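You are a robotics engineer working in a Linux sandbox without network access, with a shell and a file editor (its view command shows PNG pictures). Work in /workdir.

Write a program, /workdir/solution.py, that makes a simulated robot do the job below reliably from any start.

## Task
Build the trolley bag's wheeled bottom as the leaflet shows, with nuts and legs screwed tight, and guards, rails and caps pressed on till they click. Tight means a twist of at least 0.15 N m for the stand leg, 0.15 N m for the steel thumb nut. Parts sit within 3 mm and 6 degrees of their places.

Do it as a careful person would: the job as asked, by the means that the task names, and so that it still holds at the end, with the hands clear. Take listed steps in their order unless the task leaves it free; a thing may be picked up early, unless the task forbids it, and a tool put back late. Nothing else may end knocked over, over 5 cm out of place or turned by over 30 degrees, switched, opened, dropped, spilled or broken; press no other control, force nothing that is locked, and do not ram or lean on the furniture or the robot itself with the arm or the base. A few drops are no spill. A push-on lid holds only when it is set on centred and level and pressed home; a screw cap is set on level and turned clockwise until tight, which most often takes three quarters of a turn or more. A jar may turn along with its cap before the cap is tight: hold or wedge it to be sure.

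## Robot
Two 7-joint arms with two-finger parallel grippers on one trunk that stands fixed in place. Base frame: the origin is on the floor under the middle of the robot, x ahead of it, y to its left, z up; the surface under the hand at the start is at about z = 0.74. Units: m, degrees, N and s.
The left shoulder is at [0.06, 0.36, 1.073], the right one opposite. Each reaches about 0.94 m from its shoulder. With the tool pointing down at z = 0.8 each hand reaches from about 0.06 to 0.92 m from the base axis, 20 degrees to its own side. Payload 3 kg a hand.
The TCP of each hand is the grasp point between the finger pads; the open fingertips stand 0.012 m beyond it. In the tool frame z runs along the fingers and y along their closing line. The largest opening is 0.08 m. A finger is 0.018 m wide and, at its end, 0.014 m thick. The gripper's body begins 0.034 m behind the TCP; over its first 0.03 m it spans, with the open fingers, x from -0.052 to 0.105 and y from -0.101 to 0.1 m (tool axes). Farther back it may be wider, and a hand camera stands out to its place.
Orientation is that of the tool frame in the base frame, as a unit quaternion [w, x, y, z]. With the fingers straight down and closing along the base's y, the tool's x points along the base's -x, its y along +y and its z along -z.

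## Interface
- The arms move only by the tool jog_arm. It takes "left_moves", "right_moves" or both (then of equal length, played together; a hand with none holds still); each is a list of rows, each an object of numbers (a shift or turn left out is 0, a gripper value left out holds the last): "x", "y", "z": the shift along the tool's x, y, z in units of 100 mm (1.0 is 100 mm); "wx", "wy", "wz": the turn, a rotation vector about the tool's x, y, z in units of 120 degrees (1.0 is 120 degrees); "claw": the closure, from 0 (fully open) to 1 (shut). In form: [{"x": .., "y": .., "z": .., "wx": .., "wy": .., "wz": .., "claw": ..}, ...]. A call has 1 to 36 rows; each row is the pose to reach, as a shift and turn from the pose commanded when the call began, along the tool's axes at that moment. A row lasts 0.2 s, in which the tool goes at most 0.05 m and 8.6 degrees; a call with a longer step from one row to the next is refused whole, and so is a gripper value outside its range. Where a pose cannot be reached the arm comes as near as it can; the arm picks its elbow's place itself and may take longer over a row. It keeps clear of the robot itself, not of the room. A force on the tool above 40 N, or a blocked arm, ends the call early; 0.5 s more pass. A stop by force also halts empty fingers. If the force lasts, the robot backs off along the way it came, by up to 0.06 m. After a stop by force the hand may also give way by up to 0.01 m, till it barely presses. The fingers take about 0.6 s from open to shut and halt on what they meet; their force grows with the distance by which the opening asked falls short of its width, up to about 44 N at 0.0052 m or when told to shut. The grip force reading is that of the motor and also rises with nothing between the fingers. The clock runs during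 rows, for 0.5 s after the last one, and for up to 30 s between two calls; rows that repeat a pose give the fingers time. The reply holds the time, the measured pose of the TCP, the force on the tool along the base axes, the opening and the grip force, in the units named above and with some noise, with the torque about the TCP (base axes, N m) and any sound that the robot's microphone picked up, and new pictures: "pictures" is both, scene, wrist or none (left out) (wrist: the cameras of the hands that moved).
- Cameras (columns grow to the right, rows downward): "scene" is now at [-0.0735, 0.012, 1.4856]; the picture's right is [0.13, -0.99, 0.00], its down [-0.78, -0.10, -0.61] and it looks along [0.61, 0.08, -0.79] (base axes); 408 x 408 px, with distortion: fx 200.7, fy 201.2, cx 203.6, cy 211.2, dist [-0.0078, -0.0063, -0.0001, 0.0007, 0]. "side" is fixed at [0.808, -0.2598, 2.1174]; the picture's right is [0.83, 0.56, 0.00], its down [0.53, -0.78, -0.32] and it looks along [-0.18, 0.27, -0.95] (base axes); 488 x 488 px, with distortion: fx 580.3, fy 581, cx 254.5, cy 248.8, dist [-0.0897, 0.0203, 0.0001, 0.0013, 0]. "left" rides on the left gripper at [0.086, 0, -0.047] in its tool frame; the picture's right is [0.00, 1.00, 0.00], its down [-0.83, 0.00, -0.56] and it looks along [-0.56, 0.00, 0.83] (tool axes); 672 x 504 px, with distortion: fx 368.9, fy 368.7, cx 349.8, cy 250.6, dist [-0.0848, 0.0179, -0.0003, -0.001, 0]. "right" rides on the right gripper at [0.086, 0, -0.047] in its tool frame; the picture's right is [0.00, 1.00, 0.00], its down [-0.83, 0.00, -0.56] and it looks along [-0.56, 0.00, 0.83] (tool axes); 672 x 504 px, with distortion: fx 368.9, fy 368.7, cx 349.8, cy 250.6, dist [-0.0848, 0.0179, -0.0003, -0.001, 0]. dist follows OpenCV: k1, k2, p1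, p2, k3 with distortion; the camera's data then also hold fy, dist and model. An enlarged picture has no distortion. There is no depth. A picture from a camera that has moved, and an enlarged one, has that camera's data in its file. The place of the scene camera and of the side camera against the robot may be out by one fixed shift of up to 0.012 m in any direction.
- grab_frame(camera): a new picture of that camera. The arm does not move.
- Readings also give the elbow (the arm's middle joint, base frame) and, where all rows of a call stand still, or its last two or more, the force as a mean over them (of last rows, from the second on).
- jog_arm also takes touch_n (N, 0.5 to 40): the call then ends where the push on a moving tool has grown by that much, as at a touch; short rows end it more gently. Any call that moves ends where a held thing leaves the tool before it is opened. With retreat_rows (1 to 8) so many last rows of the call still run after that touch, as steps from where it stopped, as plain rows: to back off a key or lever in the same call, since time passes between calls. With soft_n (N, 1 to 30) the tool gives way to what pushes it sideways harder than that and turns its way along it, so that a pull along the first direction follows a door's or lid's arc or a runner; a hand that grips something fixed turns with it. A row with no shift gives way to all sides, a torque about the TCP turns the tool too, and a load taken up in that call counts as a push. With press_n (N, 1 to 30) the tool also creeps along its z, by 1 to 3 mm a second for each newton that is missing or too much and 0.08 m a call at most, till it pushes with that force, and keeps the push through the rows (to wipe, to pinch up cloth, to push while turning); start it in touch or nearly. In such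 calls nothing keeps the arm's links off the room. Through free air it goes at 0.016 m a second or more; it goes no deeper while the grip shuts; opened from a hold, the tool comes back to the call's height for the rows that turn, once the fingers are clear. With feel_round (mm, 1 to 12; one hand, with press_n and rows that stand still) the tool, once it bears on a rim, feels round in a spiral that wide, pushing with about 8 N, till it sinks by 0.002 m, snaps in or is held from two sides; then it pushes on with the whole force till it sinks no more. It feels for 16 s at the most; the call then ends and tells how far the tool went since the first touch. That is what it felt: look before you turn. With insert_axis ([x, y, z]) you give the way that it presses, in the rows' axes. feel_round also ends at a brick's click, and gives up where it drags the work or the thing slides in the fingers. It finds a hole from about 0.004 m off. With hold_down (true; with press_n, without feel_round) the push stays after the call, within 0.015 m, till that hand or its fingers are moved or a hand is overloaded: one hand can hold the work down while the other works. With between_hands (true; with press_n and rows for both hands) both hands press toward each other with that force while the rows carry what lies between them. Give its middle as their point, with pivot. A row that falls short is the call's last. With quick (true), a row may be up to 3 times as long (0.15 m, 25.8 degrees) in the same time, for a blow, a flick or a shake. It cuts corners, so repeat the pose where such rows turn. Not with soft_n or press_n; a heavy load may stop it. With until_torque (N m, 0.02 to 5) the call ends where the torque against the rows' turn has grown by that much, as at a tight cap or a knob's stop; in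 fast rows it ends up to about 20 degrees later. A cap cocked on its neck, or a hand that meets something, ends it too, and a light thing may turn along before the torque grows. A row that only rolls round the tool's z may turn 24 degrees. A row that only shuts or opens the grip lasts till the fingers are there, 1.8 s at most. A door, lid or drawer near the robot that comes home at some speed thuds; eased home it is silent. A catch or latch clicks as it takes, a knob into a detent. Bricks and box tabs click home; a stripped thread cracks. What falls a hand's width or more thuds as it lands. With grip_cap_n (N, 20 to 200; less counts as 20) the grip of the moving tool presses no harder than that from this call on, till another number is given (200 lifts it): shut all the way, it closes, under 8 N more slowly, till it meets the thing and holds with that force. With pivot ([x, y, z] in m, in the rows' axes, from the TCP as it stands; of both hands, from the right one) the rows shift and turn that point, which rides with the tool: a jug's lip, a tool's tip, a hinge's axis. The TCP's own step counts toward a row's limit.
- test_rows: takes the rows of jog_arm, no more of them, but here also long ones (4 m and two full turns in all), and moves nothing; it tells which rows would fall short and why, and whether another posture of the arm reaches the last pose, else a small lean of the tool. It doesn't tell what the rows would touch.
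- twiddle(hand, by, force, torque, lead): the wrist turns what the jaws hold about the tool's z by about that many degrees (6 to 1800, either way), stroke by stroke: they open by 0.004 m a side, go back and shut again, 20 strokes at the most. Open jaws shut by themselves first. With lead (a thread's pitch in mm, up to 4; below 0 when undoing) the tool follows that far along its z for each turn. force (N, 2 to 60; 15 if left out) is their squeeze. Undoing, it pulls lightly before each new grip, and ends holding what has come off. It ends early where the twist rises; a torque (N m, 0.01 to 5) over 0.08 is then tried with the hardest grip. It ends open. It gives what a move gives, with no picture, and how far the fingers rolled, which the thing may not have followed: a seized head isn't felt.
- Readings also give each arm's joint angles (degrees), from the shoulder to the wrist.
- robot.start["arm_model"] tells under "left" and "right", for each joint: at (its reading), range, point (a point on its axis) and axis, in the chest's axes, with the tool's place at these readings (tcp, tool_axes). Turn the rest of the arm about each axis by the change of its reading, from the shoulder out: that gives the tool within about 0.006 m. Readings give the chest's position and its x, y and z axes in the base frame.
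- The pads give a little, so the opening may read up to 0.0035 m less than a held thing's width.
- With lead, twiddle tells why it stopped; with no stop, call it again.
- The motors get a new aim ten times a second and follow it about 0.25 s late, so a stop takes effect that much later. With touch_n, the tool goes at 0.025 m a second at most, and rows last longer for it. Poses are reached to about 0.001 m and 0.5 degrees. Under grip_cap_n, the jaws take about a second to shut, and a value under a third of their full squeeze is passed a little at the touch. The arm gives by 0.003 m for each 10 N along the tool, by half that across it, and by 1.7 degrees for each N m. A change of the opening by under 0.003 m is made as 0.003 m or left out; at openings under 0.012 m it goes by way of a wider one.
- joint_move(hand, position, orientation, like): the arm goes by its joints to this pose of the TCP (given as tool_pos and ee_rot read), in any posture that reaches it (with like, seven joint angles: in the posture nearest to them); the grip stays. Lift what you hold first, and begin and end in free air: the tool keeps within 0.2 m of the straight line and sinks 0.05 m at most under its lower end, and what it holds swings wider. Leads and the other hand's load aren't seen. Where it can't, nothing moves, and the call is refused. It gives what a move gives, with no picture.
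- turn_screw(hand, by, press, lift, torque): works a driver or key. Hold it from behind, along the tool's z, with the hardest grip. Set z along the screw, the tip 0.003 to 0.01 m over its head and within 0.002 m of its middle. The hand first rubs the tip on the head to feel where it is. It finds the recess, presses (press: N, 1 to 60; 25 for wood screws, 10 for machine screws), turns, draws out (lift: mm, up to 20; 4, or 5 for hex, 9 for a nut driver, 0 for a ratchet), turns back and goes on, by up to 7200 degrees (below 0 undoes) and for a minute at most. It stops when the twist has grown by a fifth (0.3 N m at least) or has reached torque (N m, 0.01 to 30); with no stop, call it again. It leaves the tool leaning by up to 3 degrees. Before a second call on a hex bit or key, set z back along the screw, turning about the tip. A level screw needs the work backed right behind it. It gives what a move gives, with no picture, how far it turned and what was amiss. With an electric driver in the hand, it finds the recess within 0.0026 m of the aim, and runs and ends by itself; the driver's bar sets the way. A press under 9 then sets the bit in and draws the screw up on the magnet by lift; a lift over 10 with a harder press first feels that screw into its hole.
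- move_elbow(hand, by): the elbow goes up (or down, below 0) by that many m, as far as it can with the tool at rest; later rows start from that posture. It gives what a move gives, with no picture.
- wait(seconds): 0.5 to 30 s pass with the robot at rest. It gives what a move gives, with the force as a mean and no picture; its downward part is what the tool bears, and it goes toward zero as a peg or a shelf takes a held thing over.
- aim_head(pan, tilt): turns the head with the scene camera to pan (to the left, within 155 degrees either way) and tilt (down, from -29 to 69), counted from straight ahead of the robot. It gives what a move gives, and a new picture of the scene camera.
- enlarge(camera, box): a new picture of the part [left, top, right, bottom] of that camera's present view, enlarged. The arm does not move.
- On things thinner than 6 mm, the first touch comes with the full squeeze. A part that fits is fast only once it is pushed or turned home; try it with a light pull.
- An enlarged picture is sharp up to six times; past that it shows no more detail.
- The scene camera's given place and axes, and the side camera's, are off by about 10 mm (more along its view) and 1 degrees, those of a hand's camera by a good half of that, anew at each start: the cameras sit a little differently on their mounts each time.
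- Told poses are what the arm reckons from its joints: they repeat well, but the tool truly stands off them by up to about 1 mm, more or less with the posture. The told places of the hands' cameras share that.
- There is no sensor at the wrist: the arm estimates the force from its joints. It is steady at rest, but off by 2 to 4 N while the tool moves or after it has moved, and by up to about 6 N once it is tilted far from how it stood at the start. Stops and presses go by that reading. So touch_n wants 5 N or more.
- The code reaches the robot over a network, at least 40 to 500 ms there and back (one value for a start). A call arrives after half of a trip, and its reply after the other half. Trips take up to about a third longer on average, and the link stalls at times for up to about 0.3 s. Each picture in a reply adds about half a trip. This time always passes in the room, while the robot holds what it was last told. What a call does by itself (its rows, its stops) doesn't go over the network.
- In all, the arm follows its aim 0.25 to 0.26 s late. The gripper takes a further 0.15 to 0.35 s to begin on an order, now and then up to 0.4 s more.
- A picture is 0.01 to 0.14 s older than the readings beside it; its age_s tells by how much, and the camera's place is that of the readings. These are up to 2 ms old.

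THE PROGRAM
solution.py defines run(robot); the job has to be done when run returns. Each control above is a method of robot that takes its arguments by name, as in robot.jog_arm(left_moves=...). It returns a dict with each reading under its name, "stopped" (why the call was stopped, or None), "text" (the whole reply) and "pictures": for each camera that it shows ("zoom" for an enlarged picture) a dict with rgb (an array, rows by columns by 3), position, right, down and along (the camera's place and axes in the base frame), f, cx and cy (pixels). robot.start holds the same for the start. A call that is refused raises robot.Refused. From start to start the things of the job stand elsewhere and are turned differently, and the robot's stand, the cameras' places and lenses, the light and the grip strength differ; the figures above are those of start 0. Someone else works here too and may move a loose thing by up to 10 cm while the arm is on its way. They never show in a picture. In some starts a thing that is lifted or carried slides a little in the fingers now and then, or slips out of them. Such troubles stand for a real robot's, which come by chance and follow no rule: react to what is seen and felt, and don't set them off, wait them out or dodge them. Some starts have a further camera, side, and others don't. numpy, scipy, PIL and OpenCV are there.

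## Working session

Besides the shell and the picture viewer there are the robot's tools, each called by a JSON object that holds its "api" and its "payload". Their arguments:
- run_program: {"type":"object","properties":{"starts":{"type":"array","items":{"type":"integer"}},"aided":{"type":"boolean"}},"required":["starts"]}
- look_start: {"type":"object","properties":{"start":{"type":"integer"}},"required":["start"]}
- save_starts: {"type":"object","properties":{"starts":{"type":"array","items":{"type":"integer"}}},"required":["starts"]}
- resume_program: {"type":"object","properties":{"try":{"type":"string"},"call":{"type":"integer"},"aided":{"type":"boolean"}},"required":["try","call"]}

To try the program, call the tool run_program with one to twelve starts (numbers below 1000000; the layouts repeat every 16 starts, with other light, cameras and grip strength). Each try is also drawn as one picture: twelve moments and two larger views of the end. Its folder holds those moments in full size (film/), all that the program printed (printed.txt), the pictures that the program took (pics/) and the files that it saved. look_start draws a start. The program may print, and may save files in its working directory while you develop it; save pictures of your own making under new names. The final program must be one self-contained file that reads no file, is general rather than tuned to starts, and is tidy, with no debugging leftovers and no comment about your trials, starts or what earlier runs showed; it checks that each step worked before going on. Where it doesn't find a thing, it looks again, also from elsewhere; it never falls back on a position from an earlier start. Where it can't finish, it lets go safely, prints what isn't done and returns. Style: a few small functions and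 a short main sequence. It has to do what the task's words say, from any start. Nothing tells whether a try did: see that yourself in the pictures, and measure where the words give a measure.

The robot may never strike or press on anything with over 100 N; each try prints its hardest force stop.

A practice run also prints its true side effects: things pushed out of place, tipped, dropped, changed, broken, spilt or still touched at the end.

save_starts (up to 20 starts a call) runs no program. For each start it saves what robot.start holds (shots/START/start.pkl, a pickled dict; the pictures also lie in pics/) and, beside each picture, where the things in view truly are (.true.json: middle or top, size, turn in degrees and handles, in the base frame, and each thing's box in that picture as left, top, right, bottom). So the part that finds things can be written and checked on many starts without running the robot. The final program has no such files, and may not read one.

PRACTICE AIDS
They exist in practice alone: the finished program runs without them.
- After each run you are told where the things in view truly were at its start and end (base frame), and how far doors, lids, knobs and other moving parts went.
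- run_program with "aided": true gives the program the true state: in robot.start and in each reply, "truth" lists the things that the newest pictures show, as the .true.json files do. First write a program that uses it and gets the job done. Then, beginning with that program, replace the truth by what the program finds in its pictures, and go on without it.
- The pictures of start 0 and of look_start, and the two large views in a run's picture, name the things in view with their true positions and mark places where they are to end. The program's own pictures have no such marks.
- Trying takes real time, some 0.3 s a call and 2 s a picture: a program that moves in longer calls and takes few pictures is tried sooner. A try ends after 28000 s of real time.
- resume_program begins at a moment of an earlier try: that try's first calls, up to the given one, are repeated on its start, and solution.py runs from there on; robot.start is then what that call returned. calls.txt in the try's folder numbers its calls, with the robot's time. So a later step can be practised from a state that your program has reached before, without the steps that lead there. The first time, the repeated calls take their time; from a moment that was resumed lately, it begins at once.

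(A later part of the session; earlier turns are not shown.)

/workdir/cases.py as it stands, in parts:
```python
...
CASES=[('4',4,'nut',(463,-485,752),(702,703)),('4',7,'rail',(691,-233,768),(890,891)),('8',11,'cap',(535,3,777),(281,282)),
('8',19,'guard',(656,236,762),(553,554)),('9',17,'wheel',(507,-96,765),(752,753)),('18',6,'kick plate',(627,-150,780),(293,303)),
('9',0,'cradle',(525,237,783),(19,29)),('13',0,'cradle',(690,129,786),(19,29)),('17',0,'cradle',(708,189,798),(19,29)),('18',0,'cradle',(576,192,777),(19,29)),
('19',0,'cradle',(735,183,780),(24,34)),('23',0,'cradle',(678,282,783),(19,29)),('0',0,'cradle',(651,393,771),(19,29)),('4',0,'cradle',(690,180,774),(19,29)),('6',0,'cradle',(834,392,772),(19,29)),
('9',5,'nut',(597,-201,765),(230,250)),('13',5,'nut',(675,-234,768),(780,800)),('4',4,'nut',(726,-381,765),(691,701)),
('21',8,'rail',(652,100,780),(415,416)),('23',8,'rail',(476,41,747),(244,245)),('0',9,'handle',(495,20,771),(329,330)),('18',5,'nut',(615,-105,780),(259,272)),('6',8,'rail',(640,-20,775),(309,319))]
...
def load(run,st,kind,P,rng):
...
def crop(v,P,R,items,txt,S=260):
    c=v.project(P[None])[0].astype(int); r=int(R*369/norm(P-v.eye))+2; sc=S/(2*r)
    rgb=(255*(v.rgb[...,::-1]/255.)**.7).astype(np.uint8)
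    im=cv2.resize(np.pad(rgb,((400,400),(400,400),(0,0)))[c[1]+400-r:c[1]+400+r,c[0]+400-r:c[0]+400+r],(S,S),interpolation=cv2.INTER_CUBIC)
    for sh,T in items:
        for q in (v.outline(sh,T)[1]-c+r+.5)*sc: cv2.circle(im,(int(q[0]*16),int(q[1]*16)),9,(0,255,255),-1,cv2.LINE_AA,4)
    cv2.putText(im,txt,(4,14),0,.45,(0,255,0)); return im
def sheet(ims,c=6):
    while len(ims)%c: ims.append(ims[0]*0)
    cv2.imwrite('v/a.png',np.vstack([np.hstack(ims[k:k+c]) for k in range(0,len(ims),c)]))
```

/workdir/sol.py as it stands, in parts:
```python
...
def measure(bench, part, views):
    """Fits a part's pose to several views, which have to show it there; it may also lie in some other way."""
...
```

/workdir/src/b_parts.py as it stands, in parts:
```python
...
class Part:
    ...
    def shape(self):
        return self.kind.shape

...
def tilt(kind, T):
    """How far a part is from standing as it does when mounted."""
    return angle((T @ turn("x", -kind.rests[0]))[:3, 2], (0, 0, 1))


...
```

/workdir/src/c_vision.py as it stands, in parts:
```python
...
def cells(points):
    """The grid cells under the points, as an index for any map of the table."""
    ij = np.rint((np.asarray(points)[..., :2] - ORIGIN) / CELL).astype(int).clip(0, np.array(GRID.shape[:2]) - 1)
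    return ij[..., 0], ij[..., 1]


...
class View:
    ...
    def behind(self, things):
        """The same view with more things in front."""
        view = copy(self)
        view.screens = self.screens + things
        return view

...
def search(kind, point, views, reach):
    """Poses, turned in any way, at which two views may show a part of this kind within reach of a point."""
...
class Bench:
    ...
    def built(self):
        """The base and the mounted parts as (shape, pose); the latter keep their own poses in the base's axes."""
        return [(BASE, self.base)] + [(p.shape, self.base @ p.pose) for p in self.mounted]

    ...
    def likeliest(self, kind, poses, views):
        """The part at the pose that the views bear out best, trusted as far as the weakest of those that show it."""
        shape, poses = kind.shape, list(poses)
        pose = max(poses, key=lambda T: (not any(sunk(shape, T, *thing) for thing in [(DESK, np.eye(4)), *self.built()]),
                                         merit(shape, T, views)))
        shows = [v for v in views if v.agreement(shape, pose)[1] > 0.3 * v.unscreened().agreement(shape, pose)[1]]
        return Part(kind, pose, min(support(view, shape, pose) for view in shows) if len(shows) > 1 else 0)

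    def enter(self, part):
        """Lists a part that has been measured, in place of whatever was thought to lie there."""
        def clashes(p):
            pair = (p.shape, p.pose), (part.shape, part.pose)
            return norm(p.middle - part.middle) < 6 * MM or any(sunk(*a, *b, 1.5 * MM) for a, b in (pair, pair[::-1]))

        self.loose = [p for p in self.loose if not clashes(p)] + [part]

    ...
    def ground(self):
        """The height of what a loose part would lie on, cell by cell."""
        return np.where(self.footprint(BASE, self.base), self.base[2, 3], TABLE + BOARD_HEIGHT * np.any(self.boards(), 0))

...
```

```bash
cd /workdir && cat src/f_job.py
```

```text
# ---------------------------------------------------------------- getting ready

ATTEMPTS = 6


def floor(bench, poses, load=()):
    """The height of the hand that clears everything at these poses; load: points of a held part, in the tool's axes."""
    points = np.vstack([hand_points(80), *load])
    heights = cv2.dilate(bench.heights(), disc(12 * MM))
    return 0.02 + max((heights[cells(p)] - p[:, 2]).max() for p in (apply(T, points) - (0, 0, T[2, 3]) for T in poses))


def fly(arm, bench, T, load=()):
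    """Goes to T, just high enough to clear everything even if the load slides down in the fingers."""
    for afresh in (arm.twisted() and not len(load), True):
        if afresh:
            arm.park()
        arm.travel(T, min(1.05, floor(bench, [arm.pose, *arm.path(arm.route(T), 0.02)], load) + 0.015))
        if arm.at(T):
            return
    raise Trouble(f"the {arm.side} arm does not get to the place")


def look_at(arm, bench, target, distance, pitch, swing=0):
    """A view of the target, taken with open fingers from a place clear of everything."""
    T = arm.vantage(target, distance, pitch, swing)
    fly(arm, bench, shift(z=max(0, floor(bench, [T]) - T[2, 3])) @ T)
    if arm.opening < 0.079:
        arm.grip(0.08)
    return arm.look()


def nearest(arms, point):
    return min(arms, key=lambda arm: norm(arm.shoulder - point))


def locate_base(arm):
    """Looks for the base from high up, from one place after another."""
    for x, y, swing in ((0.58, 0, 0), (0.62, 0.1, 40), (0.55, -0.1, -40), (0.72, 0, 0), (0.45, 0, 0)):
        arm.travel(arm.vantage(np.array([x, y, TABLE]), 0.55, 20, swing), 1.0)
        view = arm.look()
        base = find_base(view, mat_colour(view))
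        if base is not None:
            return base
    raise Trouble("the base is not to be seen")


def calibrate(arm, base):
    """Measures how the arm's camera is mounted, and returns the base's pose as this arm sees it."""
    for attempt in range(3):
        TAG[0] = "cal"  #DEV
        base = locate_base(arm) if attempt or base is None else base
        views = []
        for distance, pitch, swing in ((0.3, 25, 0), (0.3, 25, -70), (0.19, 10, 70), (0.24, -15, 0)):
            target = base[:3, 3] + (-0.02, 0.02 * arm.sign, 0)
            arm.travel(arm.vantage(target, distance, pitch, swing * arm.sign), 0.88)
            views.append(arm.look())
        error, base = hand_eye(views, base)
        for view in views:
            view.pose = view.told @ error
        log("cal", arm.side, untwist(error).round(4), base[:3, 3].round(4), [round(v.agreement(BASE, base)[0], 2) for v in views])  #DEV
        if min(support(view, BASE, base) for view in views) > 0.5:
            arm.mount_error, arm.white = error, mat_colour(views[0])
            return base
    raise Trouble(f"the {arm.side} camera could not be calibrated")


def survey(arm, bench, attempt=0):
    """Views of the bench on the arm's side; each attempt looks from other places."""
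    TAG[0] = "survey"  #DEV
    views = []
    offset = 0.025 * min(attempt, 3) * np.array([np.cos(2.4 * attempt), np.sin(2.4 * attempt)])
    spots = [(0.1, 0.02), (0.09, 0.3), (-0.1, 0.3)] + [(-0.12, 0.05)] * (attempt > 0) + [(0, 0.5)] * (attempt > 1)
    for x, y in spots + offset:
        views.append(look_at(arm, bench, bench.base[:3, 3] + (x, y * arm.sign, -0.02), 0.36, 25))
        bench.colours(views[-1], arm.white)
    return views


def get_ready(arms):
    """Calibrates both cameras on the base and takes stock of the bench."""
    bench, views = None, []
    for arm in arms:
        base = calibrate(arm, bench and bench.base)
        bench = bench or Bench(base)
        arm.frame = shift(*(bench.base - base)[:3, 3].clip(-6 * MM, 6 * MM))
        views += [(view, arm.white) for view in survey(arm, bench)]
    for view, white in views:
        bench.notice(view, white)
    log([(p.kind.name, round(p.trust, 2), round(tilt(p.kind, p.pose))) for p in bench.loose])  #DEV
    return bench


def find_base_again(arm, bench):
    TAG[0] = "base again"  #DEV
    for _ in range(3):
        if bench.follow_base(look_at(arm, bench, bench.base[:3, 3], 0.3, 25)):
            return
        base = locate_base(arm)
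        bench.put_base(min(base, base @ turn("z", 180), key=lambda T: norm(T - bench.base)))
    raise Trouble("the base cannot be made out")


def hunt(arms, bench, kind, spot, attempt):
    """Looks closely at a spot from two sides for a part that may lie there in any way."""
    TAG[0] = "hunt " + kind.name  #DEV
    point = np.array([*spot, bench.ground()[cells(spot)] + 15 * MM])
    arm, known = nearest(arms, point), [p for p in bench.loose if p.trust > 0.55]
    screens = bench.built() + [(p.shape, p.pose) for p in known if norm(p.middle - point) < 0.2]
    views = [look_at(arm, bench, point, 0.24, pitch, swing).behind(screens)
             for pitch, swing in ((25, 0), (-3, (0, 45, -45)[attempt % 3]))]
    part = bench.likeliest(kind, search(kind, point, views, 0.08), views)
    log("hunt", kind.name, (point * 1e3).round(), (part.middle * 1e3).round(), round(tilt(kind, part.pose)), round(part.trust, 2))  #DEV
    if part.trust > 0.47:
        bench.enter(replace(part, pose=facing(kind, part.pose, np.eye(4))))


def look_round(arms, bench, kind, attempt):
    """Finds the loose parts anew. One that is lost is sought where it left the hand, then wherever something strange lies."""
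    views = [(view, arm.white) for arm in sorted(arms, key=Arm.parked) for view in survey(arm, bench, attempt)]
    for view, white in views:
        bench.notice(view, white)
    log([(p.kind.name, round(p.trust, 2), round(tilt(p.kind, p.pose))) for p in bench.loose])  #DEV
    if bench.lost(kind):
        places = bench.let_go[kind][::-1] or [bench.base[:2, 3]]
        strangers = [spot for view, white in views for spot in bench.strangers(view, white, kind)]
        spots = places[:1] + sorted(strangers + places, key=lambda spot: norm(spot - places[0]))
        for _ in range(4 + attempt):
            if spots and bench.lost(kind):
                with suppress(Trouble):
                    hunt(arms, bench, kind, spots[0], attempt)
                spots = [spot for spot in spots if norm(spot - spots[0]) > 0.05]


# ---------------------------------------------------------------- taking and setting

def settled(kind, T):
    """A measured pose, set exactly level where it is so within what the pictures can tell."""
    stance = turn("x", kind.rests[0])
    T = tidied(kind, T)
    if kind.name == "wheel":
        T = T if T[2, 1] > 0 else T @ turn("z", 180)
    level = levelled(T @ inv(stance)) @ stance
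    level = shift(*apply(T, kind.shape.middle) - apply(level, kind.shape.middle)) @ level
    return level if abs(apply(T - level, kind.shape.corners)[:, 2]).max() < 2.3 * MM else T


def measure(bench, part, views):
    """Fits a part's pose to several views, which have to show it there; it may also lie in some other way."""
    kind, views = part.kind, [view.behind(bench.near(part.middle, part)) for view in views]
    rolls = [0] + [180] * (180 in kind.rests) + [90, 270] * (kind.shape is RAIL)
    starts = [part.pose @ about(kind.shape.middle, turn("x", roll)) for roll in rolls]
    seen = bench.likeliest(kind, [fit(kind.shape, T, views, (3, 3, 3, 5, 5, 5), WIDE[2:]) for T in starts], views)
    if seen.trust < 0.5:
        log("searching", round(seen.trust, 2))  #DEV
        seen = bench.likeliest(kind, [seen.pose, *search(kind, part.middle, views, 0.03)], views)
    log("measure", kind.name, (seen.middle * 1e3).round(1), round(tilt(kind, settled(kind, facing(kind, seen.pose, part.pose))), 1), round(seen.trust, 2), [round(support(v, kind.shape, seen.pose), 2) for v in views])  #DEV
    record("measure", kind, seen.pose, views)  #DEV
    bench.loose.remove(part)
    if seen.trust < 0.42:
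        raise Trouble(f"the {kind.name} is not where it was seen")
    part.pose, part.trust = settled(kind, facing(kind, seen.pose, part.pose)), seen.trust
    bench.enter(part)


def inspect(arm, bench, part):
    """Looks at a part from close by and from two sides; returns it as now seen, and the views."""
    TAG[0] = "inspect " + part.kind.name  #DEV
    views = [look_at(arm, bench, part.middle, 0.2, 22)]
    bench.notice(views[0], arm.white)
    found = [p for p in bench.lying(part.kind) if norm(p.middle - part.middle) < 0.03]
    part = min(found, key=lambda p: norm(p.middle - part.middle), default=part)
    bench.loose += [] if found else [part]
    views.append(look_at(arm, bench, part.middle, 0.17, -8))
    measure(bench, part, views)
    return part, views


def above(tool, by):
    """A tool pose drawn back upward, square to the fingers' closing line."""
    return shift(*by * unit(np.array([0, 0, 1]) - tool[2, 1] * tool[:3, 1])) @ tool


def approach(arms, bench, part, seat, attempt):
    """Brings a hand over a part, having measured it; returns the part and its next move."""
    arm = nearest(arms, part.middle)
    part, views = inspect(arm, bench, part)
    for _ in range(3):
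        planned = part.pose
        move = Planner(arms, bench, part, attempt).next_move(planned, bench.base @ seat.pose)
        if not move:
            raise Trouble(f"there is no way to bring the {part.kind.name} to its place")
        log("plan", move.arm.side, move.final, move.arm.angles(planned @ move.spin @ move.grasp.tool).round(), move.arm.angles(bench.base @ move.goal @ move.grasp.tool).round(), (move.goal[:3, 3] * 1e3).round(), round(tilt(part.kind, move.goal)), move.grasp.cost, move.stroke)  #DEV
        if move.arm is not arm:
            arm, views = move.arm, [look_at(move.arm, bench, part.middle, 0.2, 15)]
        tool = planned @ move.spin @ move.grasp.tool
        fly(arm, bench, above(tool, 0.05))
        TAG[0] = "over " + part.kind.name  #DEV
        views.append(arm.look())
        measure(bench, part, views)
        move.spin = min(spins(part.kind), key=lambda s: norm(part.pose @ s @ move.grasp.tool - tool))
        if norm(untwist(inv(tool) @ part.pose @ move.spin @ move.grasp.tool)[3:]) < np.radians(10):
            return part, move
    raise Trouble(f"the {part.kind.name} cannot be made out")


def close_on(arm, tool, width):
    """Lets the open fingers down to a pose and shuts them on a thing of this width in mm."""
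    if abs(arm.opening / MM - width - 7) > 2:
        arm.grip((width + 7) * MM)
    arm.go(above(tool, 0.024))
    arm.settle(above(tool, 0.024))
    arm.go(tool, step=4 * MM, touch_n=9)
    if norm(arm.pose[:3, 3] - tool[:3, 3]) > 2.5 * MM:
        raise Trouble("the fingers do not get down to the part")
    miss = untwist(inv(arm.pose) @ tool)
    arm.grip(0)
    log("taken", round(arm.opening / MM - width, 1), (miss * (1e3, 1e3, 1e3, 57, 57, 57)).round(1))  #DEV
    if not arm.holds(width):
        raise Trouble("the fingers have missed the part")
    return miss


def release(arm, width):
    """Opens the fingers just enough, and rises."""
    arm.grip(max(width * MM, arm.opening * (arm.opening > (width + 8) * MM)) + 7 * MM)
    clear = above(arm.pose, 0.035)
    arm.go(clear)
    if arm.pose[2, 3] < clear[2, 3] - 3 * MM:
        arm.go(clear)


def in_hand(view, kind, held):
    """A held part's pose in the tool's axes, measured again. Small shifts along the line of sight count less."""
    expected = view.tool @ held
    starts = [expected, view.slide(kind.shape, expected, 30, view.tool[:3, 1])]
    pose, _ = best_fit(kind.shape, starts, view, (1.5, 0.3, 1.5, 0.6, 2, 0.3), axes=view.tool)
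    slip = untwist(inv(view.tool) @ pose @ inv(held))
    record("hover", kind, pose, [view])  #DEV
    log("held", kind.name, (slip * (1e3, 1e3, 1e3, 57, 57, 57)).round(1), round(support(view, kind.shape, pose), 2))  #DEV
    if support(view, kind.shape, pose) < 0.38 or norm(slip[:3]) > 5 * MM or norm(slip[3:]) > np.radians(10):
        raise Trouble(f"the {kind.name} has slipped in the fingers")
    return shift(-0.6 * slip[0].clip(-MM, MM)) @ twist(slip) @ held


def hover(bench, kind, move, held):
    """Carries a part to above its goal and looks again at both; returns how it is held, and where it has to go."""
    arm = move.arm
    arm.go(above(arm.pose, 0.02))
    fly(arm, bench, shift(z=(kind.lead + 22) * MM) @ bench.base @ move.goal @ inv(held), apply(held, kind.shape.points))
    TAG[0] = "hover " + kind.name  #DEV
    view = arm.look()
    held = in_hand(view, kind, held)
    view = view.behind([(kind.shape, view.tool @ held)])
    if not bench.follow_base(view) and move.final:
        raise Trouble("the base has moved")
    goal = bench.base @ move.goal
    for shape, cradle in bench.built():
        if shape is CRADLE and norm((cradle - goal)[:2, 3]) < 5 * MM:
            seen = view.behind([(s, T) for s, T in bench.built() if s in (NUT, WHEEL)])
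            host = fit(CRADLE, cradle, [seen], (0.5, 0.5, 0.2, 0.05, 0.05, 0.5))
            log("host", (untwist(inv(cradle) @ host) * (1e3, 1e3, 1e3, 57, 57, 57)).round(1), np.round(seen.agreement(CRADLE, host), 2))  #DEV
            goal = host @ inv(cradle) @ goal
    return held, goal


def lower(arm, tool, lead):
    """Lets the hand down to a pose, from lead mm above it, till it bears; returns by how many mm it falls short."""
    start = shift(z=(lead + 3) * MM) @ tool
    arm.go(start)
    if not arm.settle(start):
        raise Trouble(f"the {arm.side} arm does not get to the place")
    arm.go(shift(z=tool[2, 3] - arm.pose[2, 3] - 4 * MM) @ arm.pose, step=1.5 * MM, touch_n=7)
    log("lowered", ((arm.pose[:3, 3] - tool[:3, 3]) * 1e3).round(1))  #DEV
    return (arm.pose[2, 3] - tool[2, 3]) / MM


def push(arm, force, **options):
    """Pushes straight down for a moment."""
    arm.jog([{"z": 0}] * 6, press_n=force, insert_axis=(-arm.pose[2, :3]).tolist(), **options)


def set_on(bench, kind, move, held):
    """Lowers a held part to its goal, feeling for the pins where it has to.

    Returns the goal as last seen, and by how many mm the part stays above it.
    """
    play = kind.play if move.final else 2.5 + kind.drop
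    for _ in range(3):
        held, place = hover(bench, kind, move, held)
        tool = place @ inv(held)
        short = lower(move.arm, tool, kind.lead)
        if short > play and move.final:
            push(move.arm, 12, feel_round=3)
            short = (move.arm.pose[2, 3] - tool[2, 3]) / MM
            log("felt", ((move.arm.pose[:3, 3] - tool[:3, 3]) * 1e3).round(1))  #DEV
        if short <= play or move.arm.clicked:
            return place, short
    raise Trouble(f"the {kind.name} does not go down to its place")


def put_back(arm, bench, part, tool):
    """Sets a held part down where the hand, at this pose, took it."""
    arm.go(above(arm.pose, 0.02))
    fly(arm, bench, shift(z=0.03) @ tool, apply(inv(tool) @ part.pose, part.shape.points))
    lower(arm, tool, 20)
    bench.loose.append(part)


# ---------------------------------------------------------------- fastening

def swing(tool, axis, degrees):
    """A tool pose turned clockwise about the upright axis through a point, or about its own z if that is all but it."""
    if angle(tool[:3, 2], (0, 0, -1)) < 2.5:
        return tool @ turn("z", degrees)
    return about(axis, turn("z", -degrees)) @ tool


def stroke_poses(tool, axis, stroke):
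    steps = int(np.ceil(stroke / (20 if angle(tool[:3, 2], (0, 0, -1)) < 2.5 else 8.4)))
    return [swing(tool, axis, a) for a in np.linspace(0, stroke, steps + 1)]


def wind(move, axis):
    """Makes as many strokes as one call holds, bearing down on the way there; True where the twist stopped it."""
    there = stroke_poses(move.arm.pose, axis, move.stroke)
    rows = move.arm.rows([shift(z=-2 * MM) @ T for T in (*there, there[-1])] + there[::-1] + there[:1])
    rows[len(there)]["claw"], rows[-1]["claw"] = 1 - (move.grasp.width + 6) / 80, 1
    return bool(move.arm.jog(rows * (36 // len(rows)), until_torque=0.25))


def tighten(bench, seat, move, axis):
    """Turns on in small steps. The part is tight where it resists for long, forces the fingers apart or turns the base."""
    arm, twists, openings = move.arm, [], []

    def base_heading():
        bench.follow_base(arm.look([(seat.shape, bench.base @ seat.pose)]))
        return heading(bench.base)

    TAG[0] = "tighten"  #DEV
    arm.jog(arm.rows([shift(z=-2 * MM) @ arm.pose]))
    start = base_heading()
    for step in range(1, int(min(move.stroke, 75) / 3) + 1):
        arm.jog(arm.rows([swing(arm.pose, axis, 3)]))
        twists.append(arm.read("wrist_torque")[2])
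        openings.append(arm.opening)
        resists = sum(twists[-6:]) / 6 > 0.3
        spreads = step > 2 and openings[-2] > min(openings[:-1]) + 0.15 * MM and max(twists[-4:]) > 0.27
        drags = (step % 5 == 0 or sum(twists[-2:]) / 2 > 0.22) and (start - base_heading() + 180) % 360 > 181.3
        if resists or spreads or drags:
            break
    log("tight" if resists or spreads or drags else "loose", seat.kind.name, int(resists), int(spreads), int(drags), round(start - heading(bench.base), 1), *[f"{t * 100:.0f}/{o * 1e4 % 100:.0f}" for t, o in zip(twists, openings)])  #DEV
    return resists or spreads or drags


def screw(bench, seat, move):
    """Turns a part that stands on its thread till it is tight, and looks at it between the turns."""
    arm, width, gaps, wound, stopped = move.arm, move.grasp.width, [], False, False
    while len(gaps) < 30:
        TAG[0] = "screw"  #DEV
        gaps.append(bench.gap(seat, arm.look()))
        if gaps[-1] is None:
            raise Trouble(f"the {seat.kind.name} is not on its thread")
        place = bench.base @ move.goal
        try:
            close_on(arm, shift(z=1.5 * MM) @ place @ move.grasp.tool, width)
            wound = not (wound and gaps[-1] < (2 if stopped else 1.0))
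            if wound:
                stopped = any(wind(move, place[:3, 3]) for _ in range(int(np.clip(gaps[-1] / 1.2, 1, 3))))
            elif tighten(bench, seat, move, place[:3, 3]):
                return
        finally:
            release(arm, width)
    raise Trouble(f"the {seat.kind.name} does not get tight")


def press(arm):
    """Presses a held part down, harder and harder, till it clicks."""
    for force in (15, 22, 30):
        if not arm.clicked:
            push(arm, force)
            log("pressed", force, arm.clicked, (arm.pose[:3, 3] * 1e3).round(1))  #DEV
    if not arm.clicked:
        raise Trouble("the part does not click home")


# ---------------------------------------------------------------- the job

def transfer(bench, part, seat, move):
    """Carries out a move and lets go; on its seat the part is first pressed home or started on its thread."""
    arm, kind, grasp = move.arm, part.kind, move.grasp
    try:
        miss = close_on(arm, part.pose @ move.spin @ grasp.tool, grasp.width)
        bench.loose.remove(part)
        origin, arm.clicked = arm.pose, False
        try:
            place, short = set_on(bench, kind, move, twist(miss * (1, 0, 1, 0, 1, 0)) @ inv(grasp.tool))
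            if move.final and kind.shape is NUT and short < 3.5:
                part.pose = upturned(part.pose)
                raise Trouble("the nut slides over its thread, so it is the wrong way up")
        except Trouble:
            if arm.opening > 4 * MM:
                put_back(arm, bench, part, origin)
            raise
        if move.final and kind.finish == "screw":
            arm.jog(arm.rows(stroke_poses(shift(z=-MM) @ arm.pose, place[:3, 3], move.stroke)), until_torque=0.35)
        if move.final and kind.finish == "click":
            press(arm)
            seat.fast = True
    finally:
        bench.let_go[kind].append(arm.pose[:2, 3])
        release(arm, grasp.width)
    return Part(kind, place)


def bring(arms, bench, seat, attempt):
    """Brings a loose part to its seat, by way of other places where it has to be turned over or passed on."""
    alike = bench.lying(seat.kind)
    if not alike:
        raise Trouble(f"no {seat.kind.name} is to be seen")
    alike.sort(key=lambda p: -p.trust - 0.2 * (norm(p.middle - bench.base[:3, 3]) < 0.17))
    part = alike[attempt // 2 % len(alike)]
    for _ in range(7):
        part, move = approach(arms, bench, part, seat, attempt)
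        part = transfer(bench, part, seat, move)
        if move.final:
            return move
        bench.loose.append(part)
    raise Trouble(f"the {seat.kind.name} does not stay upright")


def resume(arms, bench, seat, attempt):
    """Takes stock after a failed step; returns a move for going on where the part is on its seat, else None."""
    arm = nearest(arms, (bench.base @ seat.pose)[:3, 3])
    find_base_again(arm, bench)
    TAG[0] = "seat"  #DEV
    middle = apply(bench.base @ seat.pose, seat.shape.middle)
    views = [look_at(arm, bench, middle, 0.17, 5 * (attempt % 3), swing) for swing in (35, -35)]
    gaps, place = [bench.gap(seat, view) for view in views], bench.base @ seat.pose
    there = None not in gaps and {"screw": True, "click": False, "": min(gaps) < 2.5}[seat.kind.finish]
    if not (there or seat.fast):
        return look_round(arms, bench, seat.kind, attempt)
    bench.loose = [p for p in bench.loose if norm(p.middle - middle) > 0.015]
    move = Planner(arms, bench, seat, attempt).next_move(place, place)
    if not (move and move.final):
        raise Trouble(f"there is no way to get at the {seat.kind.name}")
    fly(move.arm, bench, above(bench.base @ move.goal @ move.grasp.tool, 0.04), apply(inv(move.grasp.tool), seat.shape.points))
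    return move


def mount(arms, bench, seat, attempt):
    """Puts a part on its seat and fastens it; it counts as mounted only where it is then seen there."""
    move = attempt and resume(arms, bench, seat, attempt) or bring(arms, bench, seat, attempt)
    if seat.kind.finish == "screw" and not seat.fast:
        screw(bench, seat, move)
        seat.fast = True
    TAG[0] = "check " + seat.kind.name  #DEV
    gap = bench.gap(seat, move.arm.look())
    if gap is None or gap > 2.5:
        seat.fast &= seat.kind.finish == "click"
        raise Trouble(f"the {seat.kind.name} does not sit in its place")
    bench.mounted.append(seat)


def within_reach(arms, bench):
    """The base's pose, drawn toward the robot as far as it takes for an upright hand to reach every nut."""
    for pull in np.arange(0, 0.08, 0.005):
        base = shift(-pull) @ bench.base
        tools = np.array([tool_pose(apply(base, np.array([x, y, 20]) * MM), 0) for x, y in CRADLE_STUDS])
        if np.min([arm.strain(tools) for arm in arms], 0).max() < 0.3:
            break
    return base


def slide_base(arms, bench, target, attempt):
    """Draws the base across the mat by one of its cradles, unless it is near the target already."""
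    def arrived():
        return norm((bench.base - target)[:3, 3]) < 12 * MM and abs(heading(inv(target) @ bench.base)) < 10

    if attempt:
        find_base_again(min(arms, key=Arm.parked), bench)
    if arrived():
        return
    TAG[0] = "slide"  #DEV
    grips = [p.pose @ shift(z=0.028) @ DOWN for p in bench.mounted if p.shape is CRADLE]
    arm, grip = min(product(arms, grips), key=lambda c: c[0].strain(np.array([bench.base, target]) @ c[1]).max())
    fly(arm, bench, above(bench.base @ grip, 0.05))
    if not bench.follow_base(arm.look()):
        raise Trouble("the base has moved")
    try:
        close_on(arm, bench.base @ grip, 45)
        arm.go(shift(z=arm.pose[2, 3] - (target @ grip)[2, 3]) @ target @ grip, step=4 * MM, touch_n=15)
        bench.put_base(arm.pose @ inv(grip))
    finally:
        release(arm, 45)
    find_base_again(arm, bench)
    if not arrived():
        raise Trouble("the base does not slide into place")


def persist(step, *arguments):
    """Carries out a step, and begins it again where it fails."""
    for attempt in range(ATTEMPTS):
        try:
            return step(*arguments, attempt)
        except Trouble as trouble:
            print(f"Trying again: {trouble}.")
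            log("TROUBLE", trouble)  #DEV
    return log("GIVING UP")  #DEV
    raise Trouble("a step keeps failing")


def build(arms, bench, todo):
    """Mounts the parts in the leaflet's order. For the screwing, the base is drawn within reach if need be."""
    home = bench.base
    home = HOME.setdefault(0, home)  #DEV
    while todo:
        dump(20 - len(todo), arms, bench, home=home)  #DEV
        kind = todo[0].kind
        if kind.name == "nut" and bench.missing(kind) == 4:
            persist(slide_base, arms, bench, within_reach(arms, bench))
        if kind.name == "wheel" and bench.missing(kind) == 2:
            persist(slide_base, arms, bench, home)
        persist(mount, arms, bench, todo[0])
        todo.pop(0)


def run(robot):
    arms = [Arm(robot, "right"), Arm(robot, "left")]
    arms[0].other, arms[1].other = arms[::-1]
    todo = leaflet()
    try:
        build(arms, get_ready(arms), todo)
    except Trouble as trouble:
        print(f"Stopped, as {trouble}. Not done: {', '.join(seat.kind.name for seat in todo)}.")
    for arm in arms:
        arm.park()
```

```bash
cd /workdir && sed -n 312,366p src/c_vision.py; cat src/z_dev.py; cat e21.py; cat build.py; cat cases.py; cat t56.py
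```

```text
            low = (cell.min(0) - np.array(mask.shape) // 2).clip(0)
            high = np.maximum(cell.max(0) + np.array(mask.shape) // 2, low + mask.shape)
            window = np.pad(blob, ((0, 300), (0, 300)))[low[0]:high[0], low[1]:high[1]].astype(np.float32)
            score = cv2.matchTemplate(window, np.float32(mask / mask.sum() - rim / rim.sum()), cv2.TM_CCORR)
            step = (low + np.unravel_index(score.argmax(), score.shape) - corner) * CELL
            at = spot + step * (eye[2] - apply(T, kind.shape.middle)[2]) / (eye[2] - z)
            tries.append((score.max(), resting(kind.shape, roll, yaw, *at, ground[cells(at)])))
        found += sorted(tries, key=lambda t: -t[0])[:4 if roll % 180 else 2]
    return found


def blobs(mask, least):
    n, labels, stats, _ = cv2.connectedComponentsWithStats(
        cv2.morphologyEx(mask.astype(np.uint8), cv2.MORPH_OPEN, np.ones((2, 2)), anchor=(0, 0)))
    return [labels == k for k in range(1, n) if stats[k, 4] * CELL ** 2 > least]


def standing_out(light, surface):
    """The cells of a plain surface that are much brighter or darker than it is round about."""
    if not surface.any():
        return surface
    level = np.uint8(40 * np.where(surface, light, np.median(light[surface])))
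    return surface & (cv2.absdiff(level, cv2.medianBlur(level, 61)) > 8)


def hull(mask):
    points = cv2.findNonZero(mask.astype(np.uint8))
    return mask if points is None else cv2.fillConvexPoly(mask.astype(np.uint8), cv2.convexHull(points), 1) > 0


def stamp(shape, T, eye, z):
    """A shape's silhouette on the plane at height z, as a map of the whole table."""
    mask, corner = shadow(shape, T, eye, z, 0)
    move = np.float32([[1, 0, corner[1]], [0, 1, corner[0]]])
    return cv2.warpAffine(mask, move, GRID.shape[1::-1], flags=cv2.INTER_NEAREST)


def find_base(view, white):
    """The pose of the base in a view from high up, or None."""
    z = TABLE + BASE_HEIGHT
    mask = grown(grown(view.colour_map(white, z)[0] > list(COLOURS).index("board"), -15 * MM), 15 * MM)
    floor = np.full(mask.shape, z + BASE.corners[:, 2].min())
    poses = [T @ turn("z", flip) for blob in blobs(mask, 0.03) for score, T in guesses(SHELL, blob, view.eye, z, floor)
             if score > 0.6 for flip in (0, 180)]
    poses = [fit(BASE, T, [view], (20, 20, 10, 0.5, 0.5, 8), WIDE) for T in poses]
    best = max(poses, key=lambda T: merit(BASE, T, [view]), default=None)
    return best if poses and view.agreement(BASE, best)[0] > 0.35 else None


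def tidied(kind, T):
    """The same pose, with a round part turned about its axis so that its x axis lies level."""
    if kind.round and abs(T[2, 2]) < 0.9999:
        return T @ turn("z", np.degrees(np.arctan2(-T[2, 0], T[2, 1])))
    return T


def overlay(v,items,sc=2,crop=None,gain=1.3):
    im=cv2.resize((255*(v.rgb[...,::-1]/255.)**(1/gain)).astype(np.uint8),None,fx=sc,fy=sc,interpolation=cv2.INTER_CUBIC)
    allp=[np.zeros((0,2))]
    for sh,T,*txt in items:
        uv=(v.outline(sh,T)[1]+0.5)*sc-0.5; allp.append(uv)
        for p in uv: cv2.circle(im,(int(p[0]*16),int(p[1]*16)),10,(0,255,255),-1,cv2.LINE_AA,4)
        if txt and len(uv): cv2.putText(im,txt[0],tuple(int(a) for a in uv.min(0)),0,0.45,(255,255,255),1)
    a=np.vstack(allp)
    if crop is not None and len(a):
        lo=np.maximum(a.min(0)-crop,0).astype(int); hi=(a.max(0)+crop).astype(int)
        im=im[lo[1]:hi[1],lo[0]:hi[0]]
    return im

import pickle as _pk
np.set_printoptions(suppress=True,linewidth=200,legacy='1.25')
LOG=[]; SHOTS=[0]; TAG=['']; HOME={}
def log(*a):
    with open('log.txt','a') as f: print(*a,file=f)
def note(arm,rows,options):
    r=arm.reading
    extra=[l[:260] for l in r['text'].split('\n') if l and not l.startswith(('left_','right_','left j','right j','chest','head','time'))]
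    log('   .',r['time_s'],arm.side[0],len(rows),options or '',(arm.pose[:3,3]*1e3).round(1),arm.angles(arm.pose).round(1),arm.read('contact_force'),arm.read('wrist_torque')[2],arm.opening,'J',*np.rint(arm.read('joint angles')).astype(int),'E',round(arm.read('elbow')[2],2),*extra)
def keep(arm,view):
    SHOTS[0]+=1; p=dict(arm.reading['pictures'][arm.side]); p.update(side=arm.side,frame=arm.frame,mount_error=arm.mount_error,tool=arm.pose,opening=arm.opening,white=arm.white,tag=TAG[0])
    view.n=SHOTS[0]; _pk.dump(p,open(f'p{SHOTS[0]:03d}.pkl','wb')); log('   picture',SHOTS[0],TAG[0])
def reload(path):
    p=_pk.load(open(path,'rb')); v=View(p); v.told=p['frame']@v.told; v.pose=v.told@p['mount_error']; v.tool=p['tool']; v.opening=p['opening']; v.p=p
    return v

def dump(name,arms,bench,**more):
    d=dict(arms={a.side:(a.frame,a.sag,a.mount_error,a.white,0) for a in arms},base=bench.base,mat=np.packbits(bench.mat),board=np.packbits(bench.board),
      loose=[(p.kind.name,p.pose,p.trust) for p in bench.loose],mounted=[(p.kind.name,p.pose,p.trust) for p in bench.mounted],time=max(a.reading['time_s'] for a in arms),**more)
    _pk.dump(d,open(f'state_{name}.pkl','wb')); log('STATE',name,d['time'])
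def restore(d,robot):
    arms=[Arm(robot,s) for s in ('right','left')]; arms[0].other,arms[1].other=arms[::-1]
    for a in arms: a.frame,a.sag,a.mount_error,a.white,_=d['arms'][a.side]
    b=Bench(d['base']); b.mat,b.board=(np.unpackbits(d[k])[:b.mat.size].reshape(b.mat.shape)>0 for k in('mat','board'))
    b.loose,b.mounted=([Part(KINDS[n],T,t) for n,T,t in d[k]] for k in('loose','mounted'))
    return arms,b
NAMES={id(k.shape):n for n,k in {**KINDS,'base':SHELL}.items()}
def record(what,kind,pose,views):
    with open('obs.pkl','ab') as f: _pk.dump((what,kind.name,pose,[(v.n,[(NAMES[id(s)],T) for s,T in v.screens if id(s) in NAMES]) for v in views]),f)
def observations(run):
    out=[]
    with open(f'/workdir/runs/{run}/obs.pkl','rb') as f:
        while f.peek(1): out.append(_pk.load(f))
    return out
def revive(run,n,screens=()):
    v=reload(f'/workdir/runs/{run}/p{n:03d}.pkl'); v.n=n; v.screens=[(fingers(v.opening,.5),v.told@inv(CAMERA))]+[({**KINDS,'base':SHELL}[k].shape,T) for k,T in screens]; return v

# fault injection: drops
_hover=hover; _done=set(); _rng=[None]; _off=[0]
def hover(bench,kind,move,held):
    arm=move.arm
    if _rng[0] is None: _rng[0]=np.random.default_rng(int(abs(bench.base[0,3])*1e7)%100000)
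    rng=_rng[0]; key=len(bench.mounted)
    if key not in _done and (move.final or rng.random()<0.4):
        _done.add(key)
        if rng.random()<(0.55 if kind.colour=='grey' else 0.4):
            arm.go(above(arm.pose,0.02))
            T=shift(z=(kind.lead+22)*MM)@bench.base@move.goal@inv(held); load=apply(held,kind.shape.points)
            h=min(1.05,floor(bench,[arm.pose,*arm.path(arm.route(T),0.02)],load)+0.015)
            arm.other.park()
            path=arm.path([*(shift(z=max(0,h-S[2,3]))@S for S in (arm.pose,*arm.route(T))),T])
            k=int(rng.random()**0.7*len(path))
            if k>15: arm.jog(arm.rows(path[:k-8])); path=path[k-8:]; k=8
            rows=arm.rows(path[:k+2]); rows[max(0,k-1)]['claw']=max(0,1-(move.grasp.width+8)/80)
            arm.jog(rows); log('INJECT',kind.name,((arm.pose[:3,3]-bench.base[:3,3])*1e3).round()); arm.grip(0)
            arm.call(arm.robot.wait,seconds=2)
            raise Trouble('injected drop')
    return _hover(bench,kind,move,held)
_keep=keep
def keep(arm,view):
    _keep(arm,view)
    with open('truth.pkl','ab') as f: _pk.dump((SHOTS[0],arm.reading.get('truth')),f)
import glob,sys,re
final='final' in sys.argv
names=sorted(glob.glob('/workdir/src/[a-y]_*.py'))+([] if final else sorted(glob.glob('/workdir/src/z_*.py')))
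text=''.join(open(f).read() for f in names)
extra=[a for a in sys.argv[1:] if a.endswith('.py')]
if final: text=''.join(l for l in text.splitlines(True) if '#DEV' not in l).rstrip()+'\n'
else: open('/workdir/sol.py','w').write(text)
for e in extra: text+=open(e).read()
open('/workdir/solution.py','w').write(text)
from sol import *
import sol,pickle
sol.log=lambda *a:None; sol.record=lambda *a:None
class R: start={}
# run,state,kind,truth middle,picture range
CASES=[('4',4,'nut',(463,-485,752),(702,703)),('4',7,'rail',(691,-233,768),(890,891)),('8',11,'cap',(535,3,777),(281,282)),
('8',19,'guard',(656,236,762),(553,554)),('9',17,'wheel',(507,-96,765),(752,753)),('18',6,'kick plate',(627,-150,780),(293,303)),
('9',0,'cradle',(525,237,783),(19,29)),('13',0,'cradle',(690,129,786),(19,29)),('17',0,'cradle',(708,189,798),(19,29)),('18',0,'cradle',(576,192,777),(19,29)),
('19',0,'cradle',(735,183,780),(24,34)),('23',0,'cradle',(678,282,783),(19,29)),('0',0,'cradle',(651,393,771),(19,29)),('4',0,'cradle',(690,180,774),(19,29)),('6',0,'cradle',(834,392,772),(19,29)),
('9',5,'nut',(597,-201,765),(230,250)),('13',5,'nut',(675,-234,768),(780,800)),('4',4,'nut',(726,-381,765),(691,701)),
('21',8,'rail',(652,100,780),(415,416)),('23',8,'rail',(476,41,747),(244,245)),('0',9,'handle',(495,20,771),(329,330)),('18',5,'nut',(615,-105,780),(259,272)),('6',8,'rail',(640,-20,775),(309,319))]
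_obs={}
def load(run,st,kind,P,rng):
    run=f'025_start{run}' if run.isdigit() else run; P=np.array(P)*MM
    arms,b=restore(pickle.load(open(f'runs/{run}/state_{st}.pkl','rb')),R)
    bases={vs[0][0]:pose for what,name,pose,vs in _obs.setdefault(run,None) or observations(run) if what=='base'}
    k=[n for n in bases if n<=rng[1]]; b.put_base(bases[max(k)])
    vs=[]
    for n in range(rng[0],rng[1]+1):
        v=revive(run,n); uv=v.project(P[None])[0]; d=norm(P-v.eye)
        r=np.ptp(KINDS[kind].shape.corners,axis=0).max()*.4*369/d
        if (uv>r).all() and (uv<np.array([672,504])-r).all() and not v.screens[0][0].hides(apply(inv(v.screens[0][1]),P[None]),apply(inv(v.screens[0][1]),v.eye),.012)[0]: vs.append(v)
    vs.sort(key=lambda v:norm(P-v.eye))
    vs=[vs[0],next(v for v in vs[1:] if angle(v.eye-P,vs[0].eye-P)>12)]
    return arms,b,KINDS[kind],P,vs
def crop(v,P,R,items,txt,S=260):
    c=v.project(P[None])[0].astype(int); r=int(R*369/norm(P-v.eye))+2; sc=S/(2*r)
    rgb=(255*(v.rgb[...,::-1]/255.)**.7).astype(np.uint8)
    im=cv2.resize(np.pad(rgb,((400,400),(400,400),(0,0)))[c[1]+400-r:c[1]+400+r,c[0]+400-r:c[0]+400+r],(S,S),interpolation=cv2.INTER_CUBIC)
    for sh,T in items:
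        for q in (v.outline(sh,T)[1]-c+r+.5)*sc: cv2.circle(im,(int(q[0]*16),int(q[1]*16)),9,(0,255,255),-1,cv2.LINE_AA,4)
    cv2.putText(im,txt,(4,14),0,.45,(0,255,0)); return im
def sheet(ims,c=6):
    while len(ims)%c: ims.append(ims[0]*0)
    cv2.imwrite('v/a.png',np.vstack([np.hstack(ims[k:k+c]) for k in range(0,len(ims),c)]))
from cases import *
import sys,time
L=[]; sol.log=lambda *a:L.append(a)
def setup(e):
    k,c,base,loose,T=e; arms,b=restore(pickle.load(open(f'runs/025_start{c[0]}/state_{c[1]}.pkl','rb')),R); b.base=base
    b.loose=[Part(KINDS[n],S) for n,S in loose]; kind=KINDS[c[2]]
    if k in (19,22): T=T@about(RAIL.middle,turn('x',180))
    if kind.name=='nut' and T[2,2]<0: T=T@about(NUT.middle,turn('x',180))
    p=Part(kind,settled(kind,T)); b.loose.append(p); return arms,b,p,leaflet()[c[1]]
if __name__=='__main__':
  for e in pickle.load(open('poses.pkl','rb')):
    if sys.argv[1:] and str(e[0]) not in sys.argv[1:]: continue
    arms,b,p,seat=setup(e); t=time.time(); L.clear()
    m=Planner(arms,b,p).next_move(p.pose,b.base@seat.pose)
    print(e[0],e[1][:3],'tilt',round(tilt(p.kind,p.pose)),*L[-1][1:8],*((m.arm.side[0],m.final,m.grasp.width,m.arm.angles(p.pose@m.spin@m.grasp.tool).round(),round(tilt(p.kind,m.goal)),(m.goal[:3,3]*1e3).round()) if m else ()),round(time.time()-t),flush=True)
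```

```bash
cd /workdir && python3 build.py && cat > t57.py <<'E'
from cases import *
import sys,time
ims=[]
for k,c in enumerate(CASES):
    if sys.argv[1:] and str(k) not in sys.argv[1:]: continue
    arms,b,kind,P,vs=load(*c); t=time.time()
    b.loose=[p for p in b.loose if norm(p.middle-P)>0.02]
    point=P+(0.02,-0.015,0); point[2]=b.ground()[cells(point)]+0.015
    screens=b.built()+[(p.shape,p.pose) for p in b.loose if p.trust>0.55 and norm(p.middle-point)<0.2]
    views=[v.behind(screens) for v in vs]
    part=b.likeliest(kind,search(kind,point,views,0.08),views)
    print(k,c[:3],((part.middle-P)*1e3).round(),round(tilt(kind,part.pose)),round(part.trust,2),round(time.time()-t),end=' | ')
    b.enter(part)
    try: measure(b,part,vs); print(round(tilt(kind,part.pose)),round(part.trust,2),flush=True)
    except Trouble as e: print(e,flush=True)
    ims.append(crop(vs[0],P,np.ptp(kind.shape.corners,axis=0).max()*.8,[(kind.shape,part.pose)],str(k)))
sheet(ims)
E
python3 t57.py
```

```text
0 ('4', 4, 'nut') [ 2.  0. -1.] 30 0.63 4 | 29 0.62
1 ('4', 7, 'rail') [-0.  0.  0.] 12 0.6 5 | 12 0.6
2 ('8', 11, 'cap') [ 1.  0. -2.] 127 0.77 4 | 127 0.77
3 ('8', 19, 'guard') [1. 0. 2.] 28 0.79 9 | 28 0.79
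4 ('9', 17, 'wheel') [-3. -1. -1.] 41 0.76 5 | 38 0.77
5 ('18', 6, 'kick plate') [ 0.  0. -1.] 20 0.77 6 | 20 0.77
6 ('9', 0, 'cradle') [-1.  1. -1.] 33 0.69 8 | 33 0.7
7 ('13', 0, 'cradle') [ 80. -76.  50.] 141 0.25 8 | the cradle is not where it was seen
8 ('17', 0, 'cradle') [ 2. -0. -0.] 27 0.69 8 | 27 0.69
9 ('18', 0, 'cradle') [-2.  1. -0.] 46 0.51 8 | 46 0.51
10 ('19', 0, 'cradle') [ 27. -79.  51.] 50 0.32 8 | the cradle is not where it was seen
11 ('23', 0, 'cradle') [ 85. -35.  15.] 146 0.19 8 | the cradle is not where it was seen
12 ('0', 0, 'cradle') [-2.  1. -1.] 95 0.61 8 | 95 0.61
13 ('4', 0, 'cradle') [-1.  2. -0.] 90 0.66 8 | 90 0.66
14 ('6', 0, 'cradle') [-3.  1.  1.] 95 0.64 8 | 95 0.63
15 ('9', 5, 'nut') [-0.  1. -1.] 176 0.6 3 | 176 0.6
16 ('13', 5, 'nut') [-0.  0. -0.] 179 0.76 5 | 179 0.75
17 ('4', 4, 'nut') [ 4. -9. -7.] 172 0.36 4 | the nut is not where it was seen
18 ('21', 8, 'rail') [0. 1. 0.] 77 0.68 6 | 77 0.58
19 ('23', 8, 'rail') [ 1.  0. -2.] 179 0.54 5 | 179 0.55
20 ('0', 9, 'handle') [1. 0. 0.] 16 0.67 6 | 16 0.67
21 ('18', 5, 'nut') [2. 4. 0.] 89 0.61 3 | 90 0.61
22 ('6', 8, 'rail') [-26.  -0.  -2.] 162 0.64 5 | 162 0.63
```

View /workdir/v/a.png

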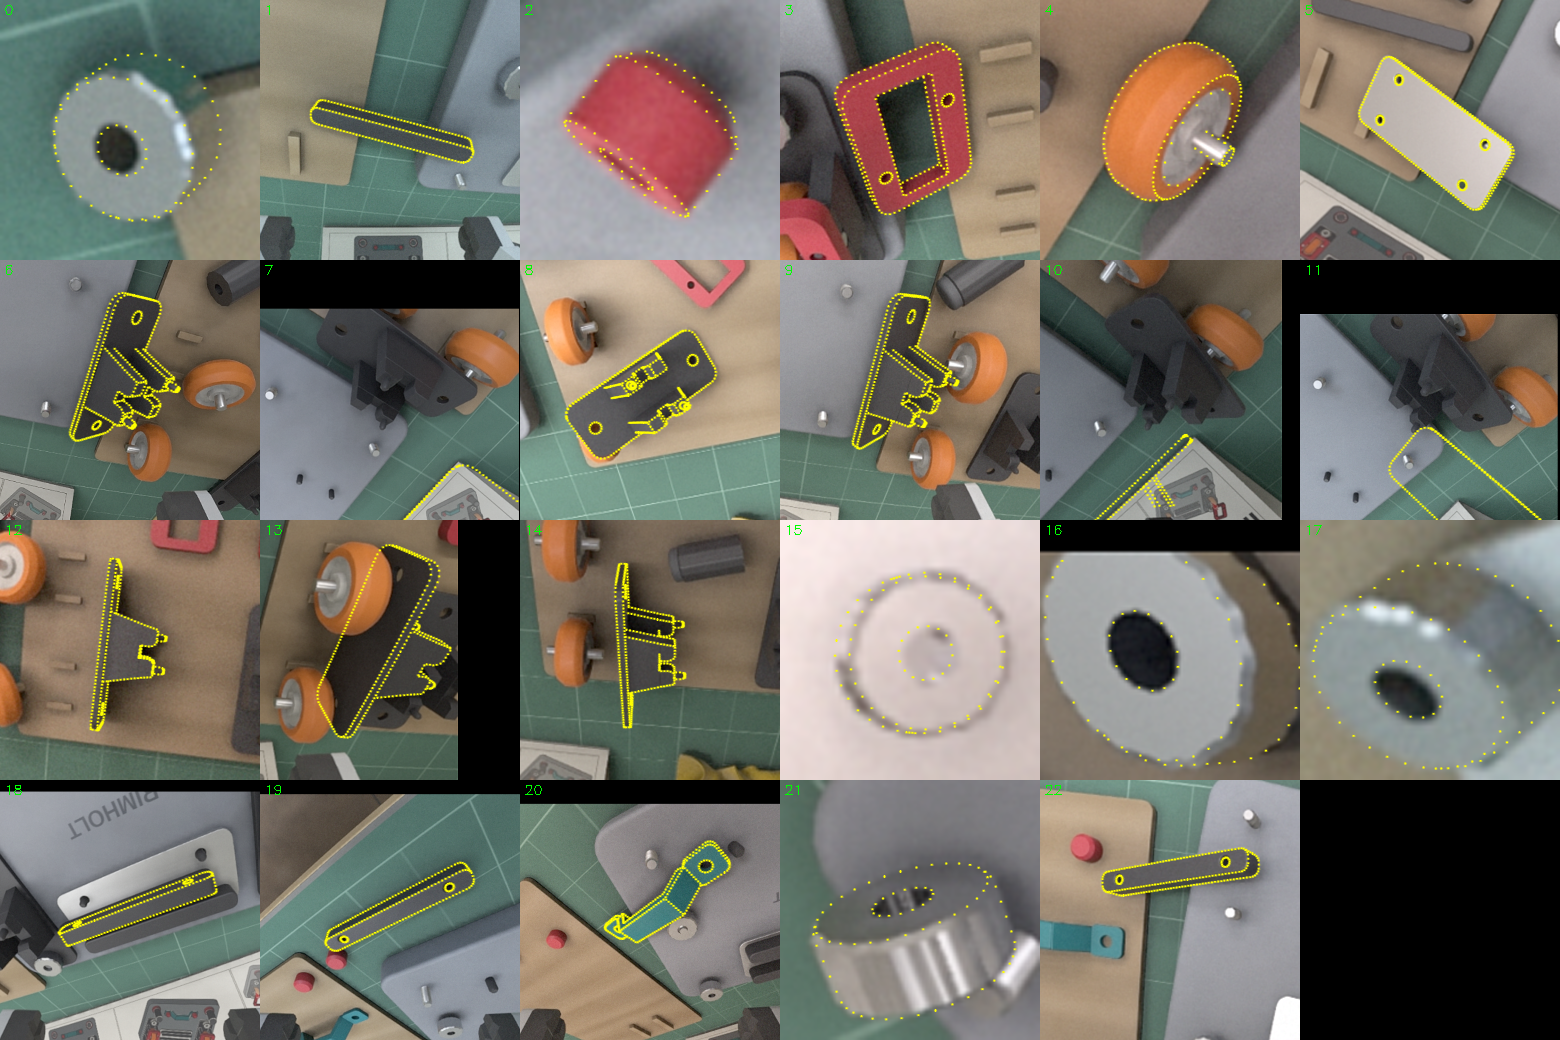

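```bash
cd /workdir && cat t55.py | head -60
```

```text
# store found poses for planner tests
from cases import *

import sys,time
out=[]
more=[('8',5,'nut',(636,-93,746),(156,157)),('9',6,'kick plate',(619,76,742),(306,307)),('0',18,'guard',(615,248,778),(659,660)),('23',19,'guard',(657,73,776),(545,546)),('19',13,'collar',(620,-33,784),(419,420)),('18',14,'leg',(524,-34,782),(454,455))]
for k,c in enumerate(CASES+more):
    if k in (17,): continue
    arms,b,kind,P,vs=load(*c)
    if k==22: P=P+(-.026,0,0)
    for v in vs[::-1]: b.notice(v,v.p['white'])
    b.loose=[p for p in b.loose if norm(p.middle-P)>.03 and p.trust>.55]
    vs=[v.behind([(s,T) for s,T in b.things() if s is BASE or norm(T[:3,3]-P)<.16]) for v in vs]
    p=search(kind,P,vs,.015,12)[0]
    out.append((k,c,b.base,[(q.kind.name,q.pose) for q in b.loose],p.pose)); print(k,((p.middle-P)*1e3).round(),end='; ',flush=True)
pickle.dump(out,open('poses.pkl','wb'))
```

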